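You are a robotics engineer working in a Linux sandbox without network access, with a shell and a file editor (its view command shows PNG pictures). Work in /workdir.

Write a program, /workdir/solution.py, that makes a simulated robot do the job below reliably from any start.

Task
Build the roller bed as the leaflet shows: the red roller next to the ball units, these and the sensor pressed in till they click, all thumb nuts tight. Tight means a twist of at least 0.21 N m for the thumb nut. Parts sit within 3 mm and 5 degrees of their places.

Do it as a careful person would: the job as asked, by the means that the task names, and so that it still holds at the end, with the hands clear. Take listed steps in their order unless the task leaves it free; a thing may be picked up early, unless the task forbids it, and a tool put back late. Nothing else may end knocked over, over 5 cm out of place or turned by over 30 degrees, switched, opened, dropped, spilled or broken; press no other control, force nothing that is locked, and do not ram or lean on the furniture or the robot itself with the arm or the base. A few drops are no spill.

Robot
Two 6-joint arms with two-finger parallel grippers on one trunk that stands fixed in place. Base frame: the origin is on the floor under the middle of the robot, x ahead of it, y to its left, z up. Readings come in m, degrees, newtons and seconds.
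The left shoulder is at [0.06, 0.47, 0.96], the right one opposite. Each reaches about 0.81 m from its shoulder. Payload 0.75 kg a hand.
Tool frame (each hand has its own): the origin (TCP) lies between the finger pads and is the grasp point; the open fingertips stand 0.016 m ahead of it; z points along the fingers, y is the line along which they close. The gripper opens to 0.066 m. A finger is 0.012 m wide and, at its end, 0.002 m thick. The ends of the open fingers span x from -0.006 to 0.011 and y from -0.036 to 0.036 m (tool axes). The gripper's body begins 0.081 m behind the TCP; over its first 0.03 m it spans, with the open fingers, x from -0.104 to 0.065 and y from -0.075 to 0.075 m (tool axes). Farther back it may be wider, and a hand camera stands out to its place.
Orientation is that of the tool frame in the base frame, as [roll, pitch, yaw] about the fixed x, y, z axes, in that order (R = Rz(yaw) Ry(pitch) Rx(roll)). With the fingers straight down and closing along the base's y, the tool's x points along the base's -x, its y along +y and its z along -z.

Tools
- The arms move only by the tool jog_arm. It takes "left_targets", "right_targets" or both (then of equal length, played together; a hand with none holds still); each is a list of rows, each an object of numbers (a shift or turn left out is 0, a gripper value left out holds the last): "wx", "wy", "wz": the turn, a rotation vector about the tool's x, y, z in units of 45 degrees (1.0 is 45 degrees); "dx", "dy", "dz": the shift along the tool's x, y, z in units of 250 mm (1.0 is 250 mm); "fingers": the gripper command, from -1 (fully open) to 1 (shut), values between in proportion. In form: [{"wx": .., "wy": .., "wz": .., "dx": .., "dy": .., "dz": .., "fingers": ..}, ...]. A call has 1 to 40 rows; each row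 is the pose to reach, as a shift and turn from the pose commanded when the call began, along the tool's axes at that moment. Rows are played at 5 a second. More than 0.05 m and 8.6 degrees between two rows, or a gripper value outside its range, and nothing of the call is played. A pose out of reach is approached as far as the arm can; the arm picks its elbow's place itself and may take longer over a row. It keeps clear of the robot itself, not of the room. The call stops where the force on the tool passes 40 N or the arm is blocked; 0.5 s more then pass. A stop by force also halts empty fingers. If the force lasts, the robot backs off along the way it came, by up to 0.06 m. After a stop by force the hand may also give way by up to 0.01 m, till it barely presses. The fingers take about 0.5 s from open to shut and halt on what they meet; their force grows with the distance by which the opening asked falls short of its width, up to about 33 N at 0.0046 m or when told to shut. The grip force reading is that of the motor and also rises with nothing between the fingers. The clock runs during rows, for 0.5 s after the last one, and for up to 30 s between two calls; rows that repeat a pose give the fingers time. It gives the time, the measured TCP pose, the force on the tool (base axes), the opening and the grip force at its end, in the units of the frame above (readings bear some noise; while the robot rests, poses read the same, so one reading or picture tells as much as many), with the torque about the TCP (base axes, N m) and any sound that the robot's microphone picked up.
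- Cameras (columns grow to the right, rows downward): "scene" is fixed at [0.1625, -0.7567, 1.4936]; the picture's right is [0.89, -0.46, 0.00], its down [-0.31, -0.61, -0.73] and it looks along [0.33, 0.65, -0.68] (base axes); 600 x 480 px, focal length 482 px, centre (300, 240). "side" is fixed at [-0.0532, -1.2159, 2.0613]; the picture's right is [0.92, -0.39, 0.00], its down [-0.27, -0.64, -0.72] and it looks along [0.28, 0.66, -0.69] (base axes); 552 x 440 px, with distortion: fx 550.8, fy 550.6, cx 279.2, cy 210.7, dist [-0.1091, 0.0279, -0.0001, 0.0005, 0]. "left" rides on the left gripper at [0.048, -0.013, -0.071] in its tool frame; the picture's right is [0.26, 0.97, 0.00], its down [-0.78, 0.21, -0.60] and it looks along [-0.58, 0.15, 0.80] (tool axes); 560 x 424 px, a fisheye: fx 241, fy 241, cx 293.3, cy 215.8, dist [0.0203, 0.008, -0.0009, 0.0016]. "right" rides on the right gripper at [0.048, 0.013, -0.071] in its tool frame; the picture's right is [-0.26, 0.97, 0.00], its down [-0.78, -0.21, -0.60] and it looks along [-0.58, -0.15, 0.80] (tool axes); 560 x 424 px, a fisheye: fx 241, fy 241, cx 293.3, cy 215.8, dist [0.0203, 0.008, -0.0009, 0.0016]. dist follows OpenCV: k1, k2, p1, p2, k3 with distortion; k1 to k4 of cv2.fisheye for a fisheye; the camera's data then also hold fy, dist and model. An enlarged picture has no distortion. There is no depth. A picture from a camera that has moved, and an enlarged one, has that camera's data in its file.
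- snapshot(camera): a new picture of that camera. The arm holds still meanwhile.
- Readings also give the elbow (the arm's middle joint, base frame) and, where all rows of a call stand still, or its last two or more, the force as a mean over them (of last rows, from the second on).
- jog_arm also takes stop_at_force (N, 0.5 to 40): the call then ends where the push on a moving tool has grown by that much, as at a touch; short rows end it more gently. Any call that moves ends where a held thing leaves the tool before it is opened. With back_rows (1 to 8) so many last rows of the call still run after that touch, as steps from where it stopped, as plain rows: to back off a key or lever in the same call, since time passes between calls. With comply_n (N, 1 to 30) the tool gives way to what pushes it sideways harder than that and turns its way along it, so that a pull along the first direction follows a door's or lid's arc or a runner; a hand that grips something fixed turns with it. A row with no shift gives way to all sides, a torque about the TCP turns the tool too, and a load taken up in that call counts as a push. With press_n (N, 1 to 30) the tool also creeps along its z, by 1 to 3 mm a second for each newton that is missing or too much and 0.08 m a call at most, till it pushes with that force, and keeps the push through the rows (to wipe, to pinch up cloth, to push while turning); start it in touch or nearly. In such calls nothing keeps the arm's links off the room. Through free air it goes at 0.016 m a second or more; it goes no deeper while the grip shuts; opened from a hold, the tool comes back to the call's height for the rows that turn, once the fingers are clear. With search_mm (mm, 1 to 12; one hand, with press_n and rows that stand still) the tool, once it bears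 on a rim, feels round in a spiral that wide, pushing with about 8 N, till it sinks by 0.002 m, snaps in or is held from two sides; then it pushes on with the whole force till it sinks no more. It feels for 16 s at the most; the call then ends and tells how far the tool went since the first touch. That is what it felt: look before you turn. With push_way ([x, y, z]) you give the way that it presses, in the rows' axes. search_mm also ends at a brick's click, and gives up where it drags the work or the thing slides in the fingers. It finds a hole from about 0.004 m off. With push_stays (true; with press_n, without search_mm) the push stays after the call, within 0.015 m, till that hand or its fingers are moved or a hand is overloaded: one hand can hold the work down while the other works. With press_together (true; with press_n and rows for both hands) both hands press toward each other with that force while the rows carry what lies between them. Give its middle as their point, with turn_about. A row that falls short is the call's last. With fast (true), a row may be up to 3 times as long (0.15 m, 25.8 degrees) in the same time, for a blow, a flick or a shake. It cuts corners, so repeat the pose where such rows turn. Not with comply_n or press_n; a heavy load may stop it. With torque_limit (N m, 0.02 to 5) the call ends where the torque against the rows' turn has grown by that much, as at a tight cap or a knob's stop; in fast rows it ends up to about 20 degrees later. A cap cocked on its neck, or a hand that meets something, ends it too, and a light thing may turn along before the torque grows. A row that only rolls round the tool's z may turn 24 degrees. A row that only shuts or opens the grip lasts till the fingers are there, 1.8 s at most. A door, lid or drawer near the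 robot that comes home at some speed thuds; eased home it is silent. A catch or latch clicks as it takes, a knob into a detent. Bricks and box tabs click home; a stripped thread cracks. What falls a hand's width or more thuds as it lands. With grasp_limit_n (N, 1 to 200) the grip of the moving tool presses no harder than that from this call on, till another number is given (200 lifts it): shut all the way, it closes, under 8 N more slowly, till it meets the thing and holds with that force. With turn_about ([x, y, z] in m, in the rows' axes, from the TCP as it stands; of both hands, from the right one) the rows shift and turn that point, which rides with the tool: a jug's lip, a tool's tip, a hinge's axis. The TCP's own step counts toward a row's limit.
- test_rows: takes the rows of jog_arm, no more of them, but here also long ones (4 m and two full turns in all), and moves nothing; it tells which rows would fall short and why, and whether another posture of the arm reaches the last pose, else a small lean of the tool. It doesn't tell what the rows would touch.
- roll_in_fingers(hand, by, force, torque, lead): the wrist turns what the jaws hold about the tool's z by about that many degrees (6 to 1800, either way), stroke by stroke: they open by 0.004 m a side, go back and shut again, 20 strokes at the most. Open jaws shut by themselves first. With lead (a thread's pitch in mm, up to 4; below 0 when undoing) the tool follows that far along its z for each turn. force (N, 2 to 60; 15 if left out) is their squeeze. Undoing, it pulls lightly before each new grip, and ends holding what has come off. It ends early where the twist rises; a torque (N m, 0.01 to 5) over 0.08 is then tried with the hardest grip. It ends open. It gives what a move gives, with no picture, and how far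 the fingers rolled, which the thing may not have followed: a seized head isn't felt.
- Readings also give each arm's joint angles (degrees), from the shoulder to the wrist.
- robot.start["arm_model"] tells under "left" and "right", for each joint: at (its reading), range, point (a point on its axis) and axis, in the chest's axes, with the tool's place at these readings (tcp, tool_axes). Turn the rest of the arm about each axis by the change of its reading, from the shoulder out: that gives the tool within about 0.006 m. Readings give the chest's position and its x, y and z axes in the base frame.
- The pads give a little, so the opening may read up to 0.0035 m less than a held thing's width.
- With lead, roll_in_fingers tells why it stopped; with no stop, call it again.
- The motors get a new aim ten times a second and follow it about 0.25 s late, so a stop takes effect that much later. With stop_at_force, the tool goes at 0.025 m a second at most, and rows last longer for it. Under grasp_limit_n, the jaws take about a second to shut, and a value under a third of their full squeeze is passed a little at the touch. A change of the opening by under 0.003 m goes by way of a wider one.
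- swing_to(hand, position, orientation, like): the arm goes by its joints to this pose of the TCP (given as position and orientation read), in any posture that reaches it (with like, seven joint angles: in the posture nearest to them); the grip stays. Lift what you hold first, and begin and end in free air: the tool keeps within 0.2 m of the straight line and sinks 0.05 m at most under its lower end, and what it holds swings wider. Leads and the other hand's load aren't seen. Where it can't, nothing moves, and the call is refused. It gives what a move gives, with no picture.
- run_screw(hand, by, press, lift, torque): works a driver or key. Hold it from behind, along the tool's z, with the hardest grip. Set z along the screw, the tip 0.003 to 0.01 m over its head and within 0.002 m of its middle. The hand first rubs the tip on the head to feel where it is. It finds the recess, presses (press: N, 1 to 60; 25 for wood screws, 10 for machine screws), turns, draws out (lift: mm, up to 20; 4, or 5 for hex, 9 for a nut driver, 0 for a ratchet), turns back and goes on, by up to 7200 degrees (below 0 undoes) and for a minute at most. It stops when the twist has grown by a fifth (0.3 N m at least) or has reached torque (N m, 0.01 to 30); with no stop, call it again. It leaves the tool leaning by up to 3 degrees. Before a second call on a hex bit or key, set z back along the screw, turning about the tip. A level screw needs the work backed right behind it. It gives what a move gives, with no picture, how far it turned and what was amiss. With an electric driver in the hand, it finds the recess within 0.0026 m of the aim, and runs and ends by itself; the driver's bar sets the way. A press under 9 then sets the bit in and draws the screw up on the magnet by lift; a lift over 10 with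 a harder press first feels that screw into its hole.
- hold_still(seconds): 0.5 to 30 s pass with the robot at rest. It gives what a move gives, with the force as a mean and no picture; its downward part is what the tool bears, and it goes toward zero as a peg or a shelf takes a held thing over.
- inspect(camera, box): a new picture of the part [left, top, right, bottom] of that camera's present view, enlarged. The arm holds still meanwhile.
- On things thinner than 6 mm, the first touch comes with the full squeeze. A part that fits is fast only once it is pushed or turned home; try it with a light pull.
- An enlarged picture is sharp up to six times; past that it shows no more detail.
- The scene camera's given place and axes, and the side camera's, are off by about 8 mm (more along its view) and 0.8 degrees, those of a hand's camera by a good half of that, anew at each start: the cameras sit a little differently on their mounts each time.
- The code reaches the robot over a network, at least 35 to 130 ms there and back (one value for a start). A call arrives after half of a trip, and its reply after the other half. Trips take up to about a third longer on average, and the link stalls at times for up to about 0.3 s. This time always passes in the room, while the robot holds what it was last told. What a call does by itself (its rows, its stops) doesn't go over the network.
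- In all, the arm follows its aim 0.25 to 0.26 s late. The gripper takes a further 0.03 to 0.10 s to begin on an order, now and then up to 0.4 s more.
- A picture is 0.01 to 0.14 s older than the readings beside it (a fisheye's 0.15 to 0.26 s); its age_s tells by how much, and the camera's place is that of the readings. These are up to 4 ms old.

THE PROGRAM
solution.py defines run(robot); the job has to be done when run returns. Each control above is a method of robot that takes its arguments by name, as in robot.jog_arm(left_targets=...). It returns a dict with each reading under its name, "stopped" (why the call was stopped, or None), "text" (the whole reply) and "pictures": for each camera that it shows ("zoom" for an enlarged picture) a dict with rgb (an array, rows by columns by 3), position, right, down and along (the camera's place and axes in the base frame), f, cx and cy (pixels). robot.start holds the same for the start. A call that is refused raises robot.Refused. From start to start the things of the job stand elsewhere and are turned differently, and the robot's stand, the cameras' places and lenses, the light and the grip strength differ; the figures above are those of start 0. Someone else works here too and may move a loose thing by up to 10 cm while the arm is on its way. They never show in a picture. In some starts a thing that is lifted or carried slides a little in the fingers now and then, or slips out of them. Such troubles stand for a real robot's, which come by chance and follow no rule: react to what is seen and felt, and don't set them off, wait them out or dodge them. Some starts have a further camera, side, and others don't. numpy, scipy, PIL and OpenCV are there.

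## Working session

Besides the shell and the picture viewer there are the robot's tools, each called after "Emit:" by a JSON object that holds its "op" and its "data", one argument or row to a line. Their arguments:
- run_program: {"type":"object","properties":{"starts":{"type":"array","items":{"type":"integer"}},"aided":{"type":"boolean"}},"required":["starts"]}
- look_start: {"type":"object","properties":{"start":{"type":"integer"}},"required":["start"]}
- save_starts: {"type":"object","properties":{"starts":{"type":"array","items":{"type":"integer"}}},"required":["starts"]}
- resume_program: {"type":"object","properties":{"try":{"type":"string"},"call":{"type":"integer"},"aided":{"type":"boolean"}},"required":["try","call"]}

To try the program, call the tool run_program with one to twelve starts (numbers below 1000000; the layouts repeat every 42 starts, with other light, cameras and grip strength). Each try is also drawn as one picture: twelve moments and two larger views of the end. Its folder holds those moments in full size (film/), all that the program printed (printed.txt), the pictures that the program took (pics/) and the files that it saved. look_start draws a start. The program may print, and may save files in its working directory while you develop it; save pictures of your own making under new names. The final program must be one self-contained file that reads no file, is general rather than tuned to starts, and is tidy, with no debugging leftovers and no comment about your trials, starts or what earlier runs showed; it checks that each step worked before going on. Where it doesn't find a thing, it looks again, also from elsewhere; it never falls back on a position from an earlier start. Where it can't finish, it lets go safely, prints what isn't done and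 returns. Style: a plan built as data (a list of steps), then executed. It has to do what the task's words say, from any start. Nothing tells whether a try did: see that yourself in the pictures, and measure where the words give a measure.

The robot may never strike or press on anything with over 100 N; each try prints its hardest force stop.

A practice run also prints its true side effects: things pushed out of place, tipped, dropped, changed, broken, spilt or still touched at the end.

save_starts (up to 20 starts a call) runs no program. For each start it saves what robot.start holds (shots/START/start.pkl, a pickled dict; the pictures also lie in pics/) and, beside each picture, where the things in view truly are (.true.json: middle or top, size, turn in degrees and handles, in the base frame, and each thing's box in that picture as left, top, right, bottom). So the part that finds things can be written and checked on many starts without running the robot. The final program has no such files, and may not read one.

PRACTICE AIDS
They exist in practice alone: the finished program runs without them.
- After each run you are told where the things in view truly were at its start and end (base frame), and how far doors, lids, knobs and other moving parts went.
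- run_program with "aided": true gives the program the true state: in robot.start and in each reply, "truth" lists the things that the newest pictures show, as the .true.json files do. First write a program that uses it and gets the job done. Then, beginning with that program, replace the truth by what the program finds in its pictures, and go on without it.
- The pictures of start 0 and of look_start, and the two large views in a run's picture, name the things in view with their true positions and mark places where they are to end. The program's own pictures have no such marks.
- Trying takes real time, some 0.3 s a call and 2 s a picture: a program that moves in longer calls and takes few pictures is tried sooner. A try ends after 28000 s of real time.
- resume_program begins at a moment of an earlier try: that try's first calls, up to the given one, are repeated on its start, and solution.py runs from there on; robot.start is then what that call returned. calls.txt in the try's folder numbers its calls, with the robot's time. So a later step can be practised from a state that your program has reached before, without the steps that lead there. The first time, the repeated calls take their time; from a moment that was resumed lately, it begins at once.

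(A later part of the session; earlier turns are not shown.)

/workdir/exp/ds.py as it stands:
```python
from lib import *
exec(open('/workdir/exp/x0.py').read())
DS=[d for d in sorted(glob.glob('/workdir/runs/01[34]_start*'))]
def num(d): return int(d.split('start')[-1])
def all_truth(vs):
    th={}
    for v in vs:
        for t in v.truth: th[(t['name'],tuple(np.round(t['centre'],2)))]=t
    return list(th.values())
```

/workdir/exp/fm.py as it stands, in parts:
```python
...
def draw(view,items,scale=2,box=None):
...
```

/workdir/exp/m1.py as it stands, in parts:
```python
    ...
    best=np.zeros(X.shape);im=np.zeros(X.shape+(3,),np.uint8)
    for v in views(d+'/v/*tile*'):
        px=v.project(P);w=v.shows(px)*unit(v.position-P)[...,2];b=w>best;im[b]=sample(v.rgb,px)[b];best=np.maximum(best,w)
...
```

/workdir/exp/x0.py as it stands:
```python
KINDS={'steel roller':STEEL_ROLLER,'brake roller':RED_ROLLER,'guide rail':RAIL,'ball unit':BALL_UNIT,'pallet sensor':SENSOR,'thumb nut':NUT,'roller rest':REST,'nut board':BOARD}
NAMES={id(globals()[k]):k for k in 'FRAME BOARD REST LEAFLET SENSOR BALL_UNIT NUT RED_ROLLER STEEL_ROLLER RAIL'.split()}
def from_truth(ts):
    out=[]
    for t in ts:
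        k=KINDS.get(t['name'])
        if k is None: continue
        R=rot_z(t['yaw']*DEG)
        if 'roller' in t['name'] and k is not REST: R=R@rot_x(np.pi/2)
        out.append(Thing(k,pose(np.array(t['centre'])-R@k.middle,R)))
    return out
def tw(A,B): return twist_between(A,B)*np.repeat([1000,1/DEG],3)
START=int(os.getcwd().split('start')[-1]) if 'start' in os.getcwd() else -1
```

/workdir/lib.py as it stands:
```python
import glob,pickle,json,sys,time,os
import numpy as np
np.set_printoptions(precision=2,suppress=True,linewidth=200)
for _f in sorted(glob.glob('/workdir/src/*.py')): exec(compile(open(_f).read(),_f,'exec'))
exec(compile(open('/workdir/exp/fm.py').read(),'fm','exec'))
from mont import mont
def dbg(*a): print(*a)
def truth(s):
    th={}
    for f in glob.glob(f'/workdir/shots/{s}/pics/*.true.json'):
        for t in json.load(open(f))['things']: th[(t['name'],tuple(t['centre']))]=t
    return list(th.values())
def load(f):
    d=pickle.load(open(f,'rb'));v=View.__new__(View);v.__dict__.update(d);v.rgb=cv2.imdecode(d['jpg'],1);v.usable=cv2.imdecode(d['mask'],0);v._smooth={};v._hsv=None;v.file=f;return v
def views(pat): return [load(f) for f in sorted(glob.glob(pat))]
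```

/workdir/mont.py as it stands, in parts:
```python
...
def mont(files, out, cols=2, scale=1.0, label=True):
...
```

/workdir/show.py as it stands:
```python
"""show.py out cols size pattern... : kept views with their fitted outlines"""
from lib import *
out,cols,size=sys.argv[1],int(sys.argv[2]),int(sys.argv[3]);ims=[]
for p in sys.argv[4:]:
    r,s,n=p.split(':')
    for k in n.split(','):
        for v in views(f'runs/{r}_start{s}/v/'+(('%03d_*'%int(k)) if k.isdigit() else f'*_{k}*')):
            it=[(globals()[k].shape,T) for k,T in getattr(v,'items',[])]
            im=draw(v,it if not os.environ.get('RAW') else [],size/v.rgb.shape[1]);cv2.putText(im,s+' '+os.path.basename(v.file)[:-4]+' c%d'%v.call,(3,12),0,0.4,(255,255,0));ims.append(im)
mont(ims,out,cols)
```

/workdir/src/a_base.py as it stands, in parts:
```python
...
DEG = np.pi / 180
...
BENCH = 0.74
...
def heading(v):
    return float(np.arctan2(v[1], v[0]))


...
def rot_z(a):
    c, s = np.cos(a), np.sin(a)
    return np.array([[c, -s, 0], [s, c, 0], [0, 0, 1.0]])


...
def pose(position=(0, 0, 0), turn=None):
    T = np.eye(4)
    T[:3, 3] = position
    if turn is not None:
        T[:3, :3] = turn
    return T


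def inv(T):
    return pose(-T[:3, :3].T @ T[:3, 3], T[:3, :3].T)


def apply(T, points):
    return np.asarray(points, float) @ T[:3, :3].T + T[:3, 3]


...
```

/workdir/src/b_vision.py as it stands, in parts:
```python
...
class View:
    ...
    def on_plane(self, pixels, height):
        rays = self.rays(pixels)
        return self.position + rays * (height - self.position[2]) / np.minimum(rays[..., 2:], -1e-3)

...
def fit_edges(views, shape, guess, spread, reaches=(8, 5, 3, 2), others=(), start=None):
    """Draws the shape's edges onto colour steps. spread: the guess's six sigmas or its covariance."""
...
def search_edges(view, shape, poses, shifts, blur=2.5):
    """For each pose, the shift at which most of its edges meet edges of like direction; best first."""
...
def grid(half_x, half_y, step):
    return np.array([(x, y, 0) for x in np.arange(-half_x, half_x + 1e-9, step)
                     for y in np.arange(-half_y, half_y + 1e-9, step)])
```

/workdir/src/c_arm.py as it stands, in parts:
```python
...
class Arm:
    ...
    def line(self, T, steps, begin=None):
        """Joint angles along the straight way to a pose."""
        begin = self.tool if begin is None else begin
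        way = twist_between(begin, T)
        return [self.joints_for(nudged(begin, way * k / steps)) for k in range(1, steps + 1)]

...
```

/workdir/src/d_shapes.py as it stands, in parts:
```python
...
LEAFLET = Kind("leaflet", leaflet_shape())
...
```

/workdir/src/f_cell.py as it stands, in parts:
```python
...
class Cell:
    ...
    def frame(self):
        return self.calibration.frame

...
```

View /workdir/tmp/t.png

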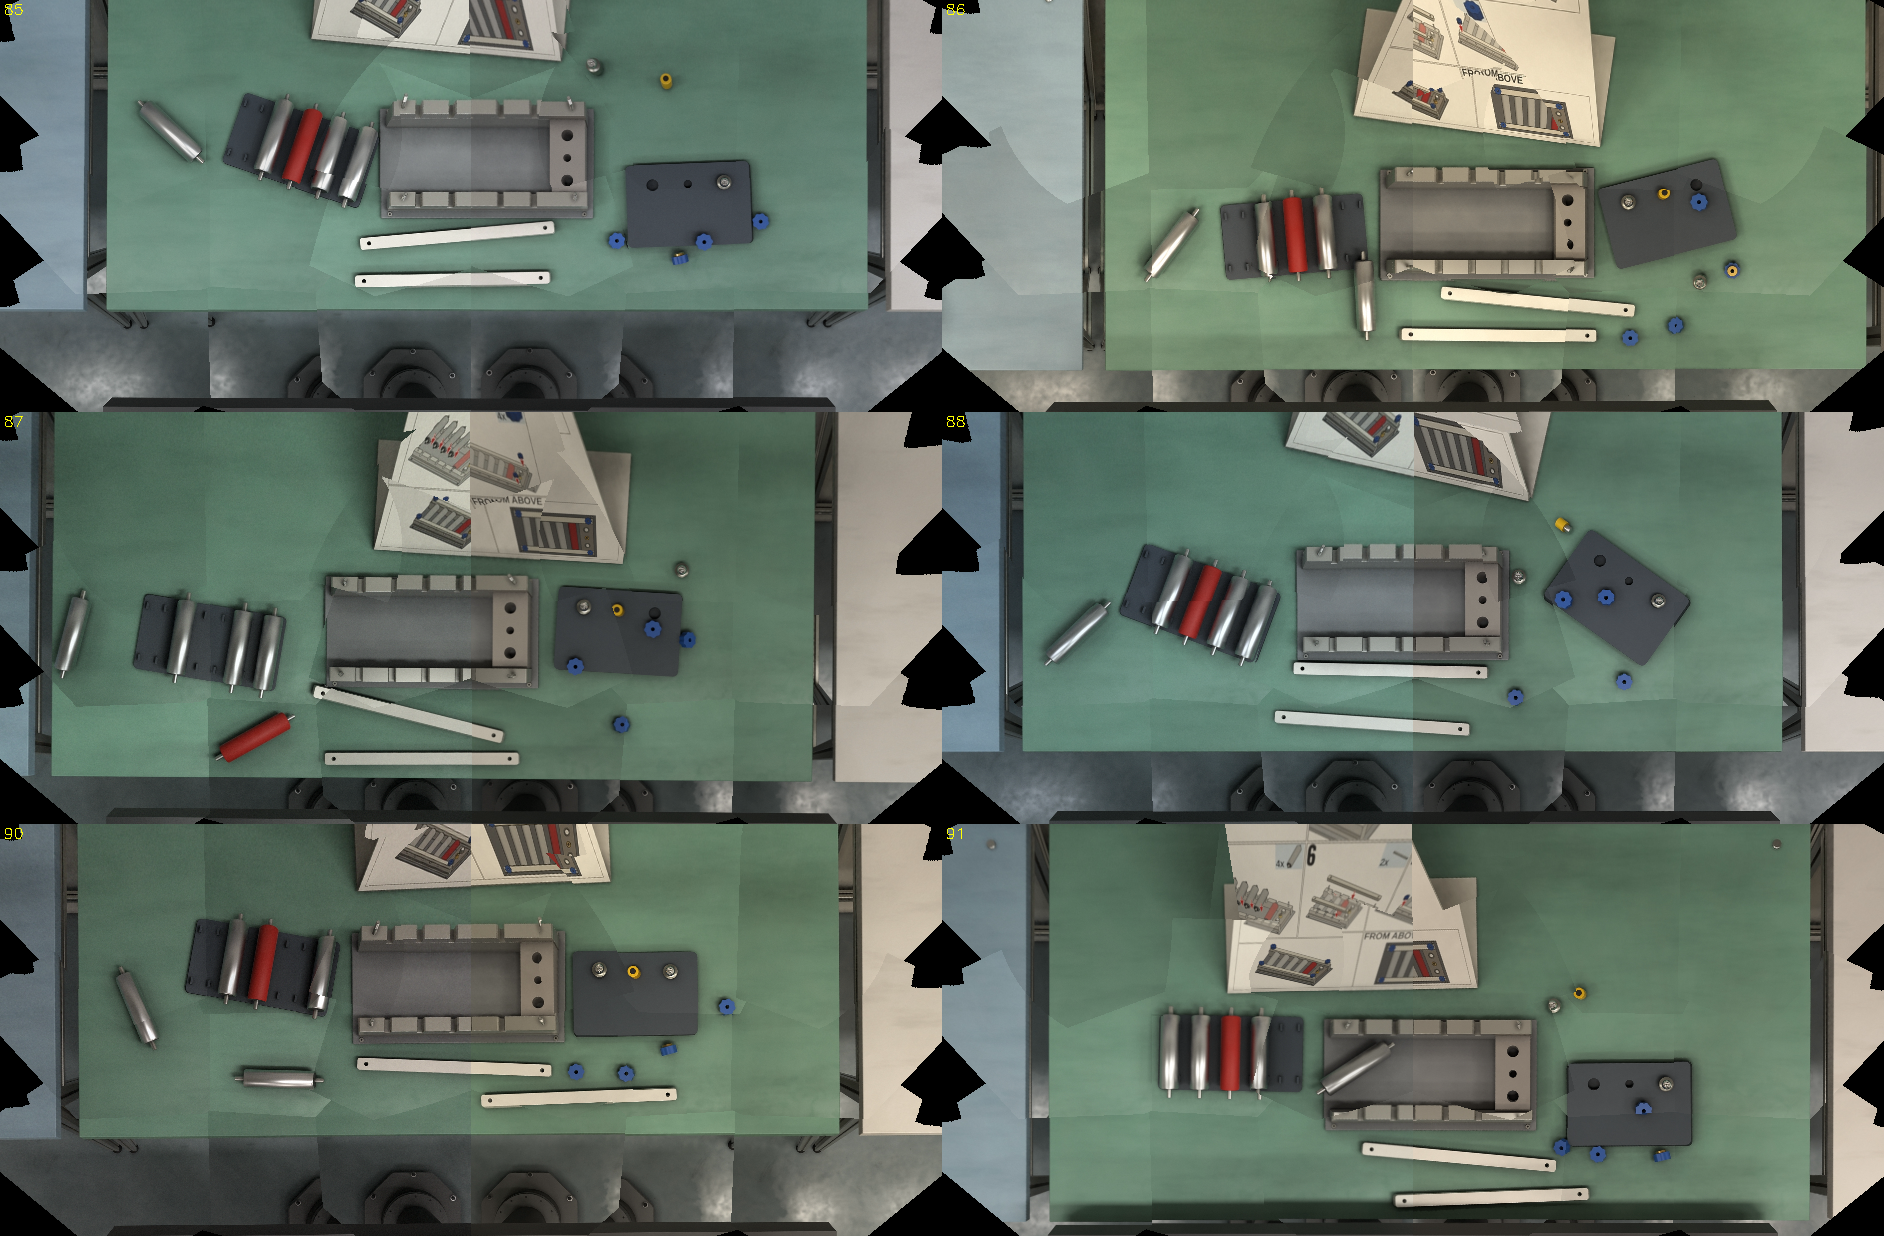

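```bash
cd /workdir && cat > exp/m2.py <<'E'
exec(open('exp/ds.py').read())
ims=[]
for d in DS:
    vs=views(d+'/v/*leaf*');tr=[t for t in all_truth(vs) if t['name']=='leaflet']
    for v in vs:
        t0=time.time();g=v.frame[:3,3]+(0.17,0,0)
        c=search_edges(v,LEAFLET.shape,[pose(g,rot_z(a*DEG)) for a in range(-20,21,4)],grid(0.1,0.2,0.008))[:3]
        f=max((fit_edges([v],LEAFLET.shape,T,[.02,.02,.003,.01,.01,.1],(8,6,4,3,2)) for T in c),key=lambda f:f.score)
        print(num(d),'%.2f'%f.score,f.count,f.pose[:3,3]*1000,'%.1f'%(heading(f.pose[:,0])/DEG),[(apply(inv(f.pose),t['centre'])*1000,t['yaw']+90) for t in tr],'%.1f'%(time.time()-t0))
        if len(ims)<6: ims.append(draw(v,[(LEAFLET.shape,f.pose)],1))
print(tr)
mont(ims,'tmp/t.png',3)
E
./py exp/m2.py; ./py show.py tmp/u.png 8 240 013:91:study 013:92:study 014:140:study
```

```text
85 0.97 107 [774.21  54.35 741.82] -5.2 [] 0.3
85 0.98 126 [773.39  57.67 741.38] -5.5 [] 0.2
86 0.96 105 [ 629.24 -110.82  743.01] -7.6 [(array([102.09,  -0.4 , 129.72]), -8.0)] 0.3
86 0.96 98 [ 629.48 -108.17  745.21] -7.9 [(array([102.48,  -3.25, 127.3 ]), -8.0)] 0.2
87 0.92 113 [613.36 -46.78 737.17] -3.3 [] 0.2
87 0.92 96 [607.49 -44.76 745.51] -3.3 [] 0.3
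88 0.95 99 [748.5    5.61 744.27] -12.3 [] 0.3
88 0.96 126 [749.85   9.65 743.67] -12.3 [] 0.3
90 0.96 102 [748.86 -23.07 742.76] 2.4 [(array([ 98.62,  -2.06, 129.87]), 2.0)] 0.3
90 0.95 104 [750.23 -21.37 741.84] 2.4 [(array([ 97.06,  -4.95, 130.86]), 2.0)] 0.3
91 0.92 98 [569.92 100.43 744.64] 1.4 [(array([ 96.66,   2.8 , 127.97]), 1.0)] 0.3
91 0.97 114 [569.75  99.82 744.71] 1.3 [(array([ 96.65,   3.23, 128.05]), 1.0)] 0.3
92 0.96 110 [703.95  -0.91 744.89] -0.4 [] 0.4
92 0.97 111 [705.1    2.29 743.44] -0.6 [] 0.4
93 0.92 100 [667.44  10.8  746.5 ] 2.0 [] 0.6
93 0.99 118 [670.35  14.56 742.99] 1.2 [] 0.3
136 0.95 97 [726.1   52.49 744.56] -8.9 [(array([ 95.71,   6.79, 127.94]), -8.0)] 0.4
136 0.97 114 [726.52  44.66 743.93] -8.9 [(array([ 93.8 ,  13.99, 128.81]), -8.0)] 0.4
138 0.97 108 [642.88 -29.07 743.6 ] -1.6 [] 0.3
138 0.94 105 [644.59 -28.43 742.09] -3.3 [] 0.3
139 0.96 94 [596.9   23.86 743.51] -2.4 [(array([106.34,   7.35, 129.1 ]), -2.0)] 0.3
139 0.97 121 [598.83  25.53 743.86] -2.0 [(array([104.7 ,   3.63, 128.66]), -2.0)] 0.3
140 0.93 106 [777.25  94.95 745.81] 18.5 [(array([ 95.72,  -4.82, 126.64]), 18.0)] 0.4
140 0.97 87 [780.07  97.24 743.16] 17.9 [(array([ 92.28,  -7.21, 129.29]), 18.0)] 0.3
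143 0.93 103 [740.48  50.55 744.44] -5.2 [] 0.3
143 0.96 112 [741.01  45.67 741.28] -5.9 [] 0.3
145 0.97 119 [ 629.29 -113.69  744.14] -3.4 [(array([102.42,   2.24, 128.35]), -3.0)] 0.3
145 0.96 104 [ 631.42 -111.85  742.7 ] -3.5 [(array([100.16,   0.23, 130.  ]), -3.0)] 0.3
[{'name': 'leaflet', 'centre': [0.731, -0.118, 0.873], 'size': [0.42, 0.193, 0.265], 'yaw': -93.0, 'tilt': 0, 'foot_top_z': [0.74, 1.005]}]
```

View /workdir/tmp/t.png

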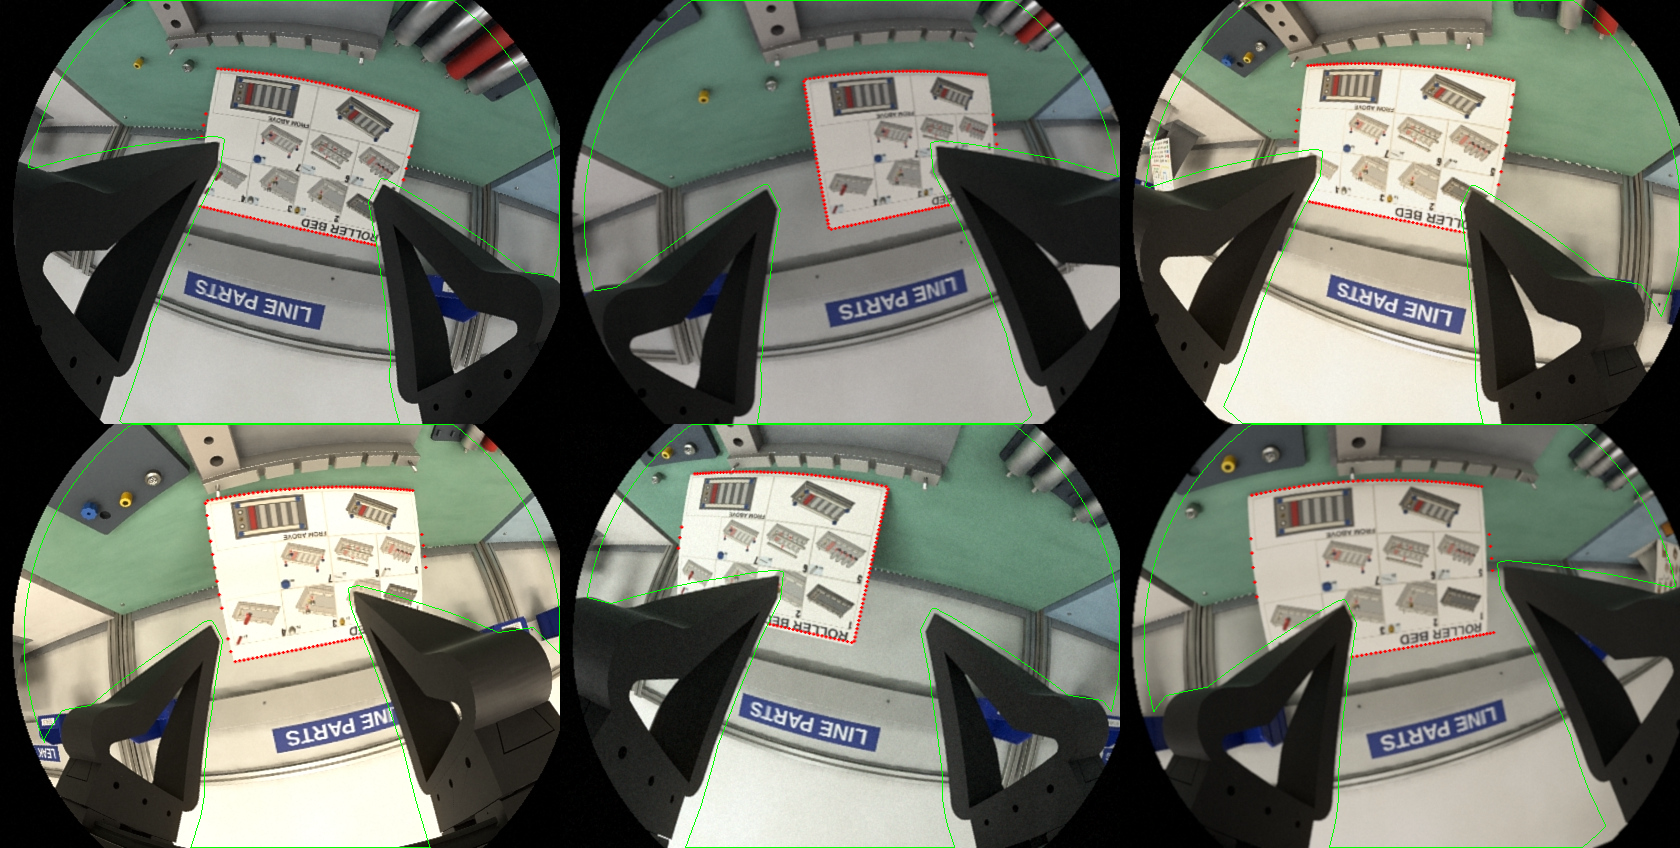

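View /workdir/tmp/u.png

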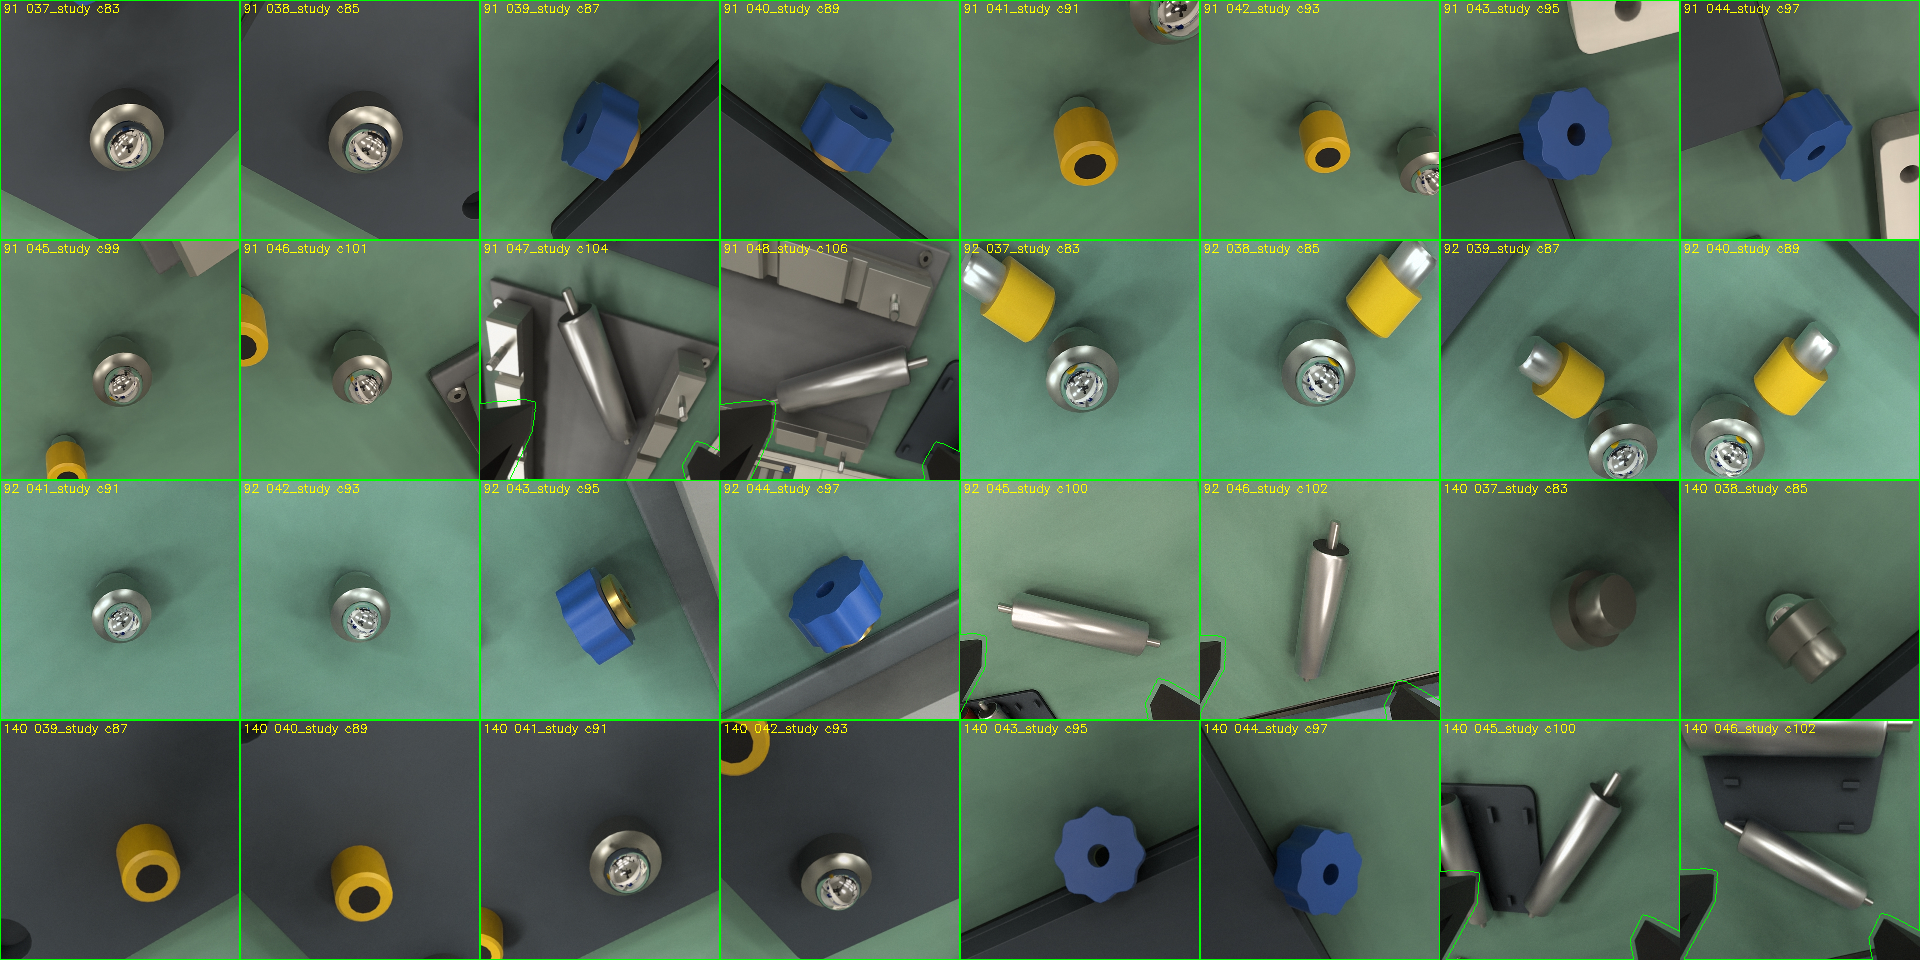

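```bash
cd /workdir && cat > exp/m3.py <<'E'
exec(open('exp/ds.py').read())
# chroma histogram (log r/g, log b/g) over all tiles, unbalanced, and grey point of each camera
H=np.zeros((400,400));pts=[]
for d in DS:
    g={'left':[],'right':[]};gr={'left':[],'right':[]}
    for v in views(d+'/v/*tile*'):
        L=np.log(cv2.GaussianBlur(v.rgb,(0,0),1.5).astype(np.float32)+8);a=L[...,0]-L[...,1];b=L[...,2]-L[...,1]
        uu,vv=np.meshgrid(np.arange(0,560,2),np.arange(0,560,2));W=apply(inv(v.frame),v.on_plane(np.stack([uu,vv],-1),BENCH));ok=(abs(W[...,0])<0.6)&(W[...,1]>-0.22)&(W[...,1]<0.11)&(v.usable[::2,::2]>0)
        A,B=a[::2,::2],b[::2,::2]
        H+=np.histogram2d(B[ok],A[ok],400,[[-2,1.5],[-1.5,2]])[0]
        m=ok&(abs(W[...,0])<0.16)&(abs(W[...,1])<0.07);g[v.hand].append(np.c_[A[m],B[m],np.exp(L[::2,::2,1][m])]);m=ok&(A<-0.15)&(B<0.05);gr[v.hand].append(np.c_[A[m],B[m],np.exp(L[::2,::2,1][m])])
    print(num(d),*[(np.median(np.vstack(g[h]),0),np.median(np.vstack(gr[h]),0)-np.median(np.vstack(g[h]),0)*[1,1,0]) for h in g])
im=cv2.applyColorMap((np.log1p(H)/np.log1p(H).max()*255).astype(np.uint8),cv2.COLORMAP_TURBO)[...,::-1];im=cv2.resize(im,None,fx=2,fy=2)
for k in np.arange(-2,2,.5):
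    x=int((k+1.5)/3.5*800);y=int((k+2)/3.5*800);cv2.line(im,(x,0),(x,800),(90,90,90));cv2.line(im,(0,y),(800,y),(90,90,90));cv2.putText(im,str(k),(x,10),0,.4,(255,255,255));cv2.putText(im,str(k),(0,y),0,.4,(255,255,255))
mont([im],'tmp/t.png',1)
E
./py exp/m3.py | sed 's/array//g; s/, dtype=float32//g'
```

```text
85 (([ -0.03,   0.01, 125.  ]), ([ -0.22,  -0.12, 147.  ])) (([  0.,   0., 116.]), ([ -0.25,  -0.11, 134.  ]))
86 (([  0.05,  -0.09, 113.  ]), ([ -0.23,  -0.13, 148.  ])) (([  0.05,  -0.11, 120.  ]), ([ -0.24,  -0.12, 143.  ]))
87 (([ -0.03,  -0.03, 104.  ]), ([ -0.23,  -0.12, 125.  ])) (([  0.04,  -0.09, 104.  ]), ([ -0.26,  -0.08, 122.  ]))
88 (([ -0.06,   0.02, 121.  ]), ([ -0.23,  -0.12, 138.  ])) (([  0.01,  -0.03, 111.  ]), ([ -0.24,  -0.11, 136.  ]))
90 (([ 0.03, -0.02, 97.  ]), ([ -0.24,  -0.12, 119.  ])) (([  0.05,  -0.11, 107.  ]), ([ -0.26,  -0.09, 136.  ]))
91 (([  0.01,  -0.04, 100.  ]), ([ -0.23,  -0.11, 142.  ])) (([  0.05,  -0.07, 109.  ]), ([ -0.24,  -0.1 , 132.  ]))
92 (([  0.04,  -0.06, 128.  ]), ([ -0.23,  -0.11, 160.  ])) (([ -0.05,  -0.01, 136.  ]), ([ -0.22,  -0.1 , 172.  ]))
93 (([  0.  ,  -0.02, 143.  ]), ([ -0.22,  -0.11, 172.  ])) (([  0.04,  -0.05, 138.  ]), ([ -0.22,  -0.11, 174.  ]))
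136 (([  0.02,  -0.09, 122.  ]), ([ -0.24,  -0.12, 141.  ])) (([  0.02,  -0.05, 119.  ]), ([ -0.24,  -0.12, 140.  ]))
138 (([  0.05,  -0.04, 103.  ]), ([ -0.24,  -0.12, 135.  ])) (([ 0.08, -0.07, 99.  ]), ([ -0.25,  -0.11, 130.  ]))
139 (([-0.02,  0.  , 96.  ]), ([ -0.23,  -0.12, 132.  ])) (([  0.,   0., 118.]), ([ -0.24,  -0.11, 140.  ]))
140 (([  0.  ,  -0.04, 109.  ]), ([ -0.24,  -0.13, 133.  ])) (([ 0.03, -0.09, 96.  ]), ([ -0.26,  -0.09, 130.  ]))
143 (([ -0.02,  -0.05, 128.  ]), ([ -0.24,  -0.12, 151.  ])) (([ -0.05,  -0.02, 122.  ]), ([ -0.24,  -0.12, 145.  ]))
145 (([  0.  ,  -0.02, 140.  ]), ([ -0.22,  -0.11, 178.  ])) (([  0.02,  -0.03, 139.  ]), ([ -0.22,  -0.1 , 177.  ]))
```

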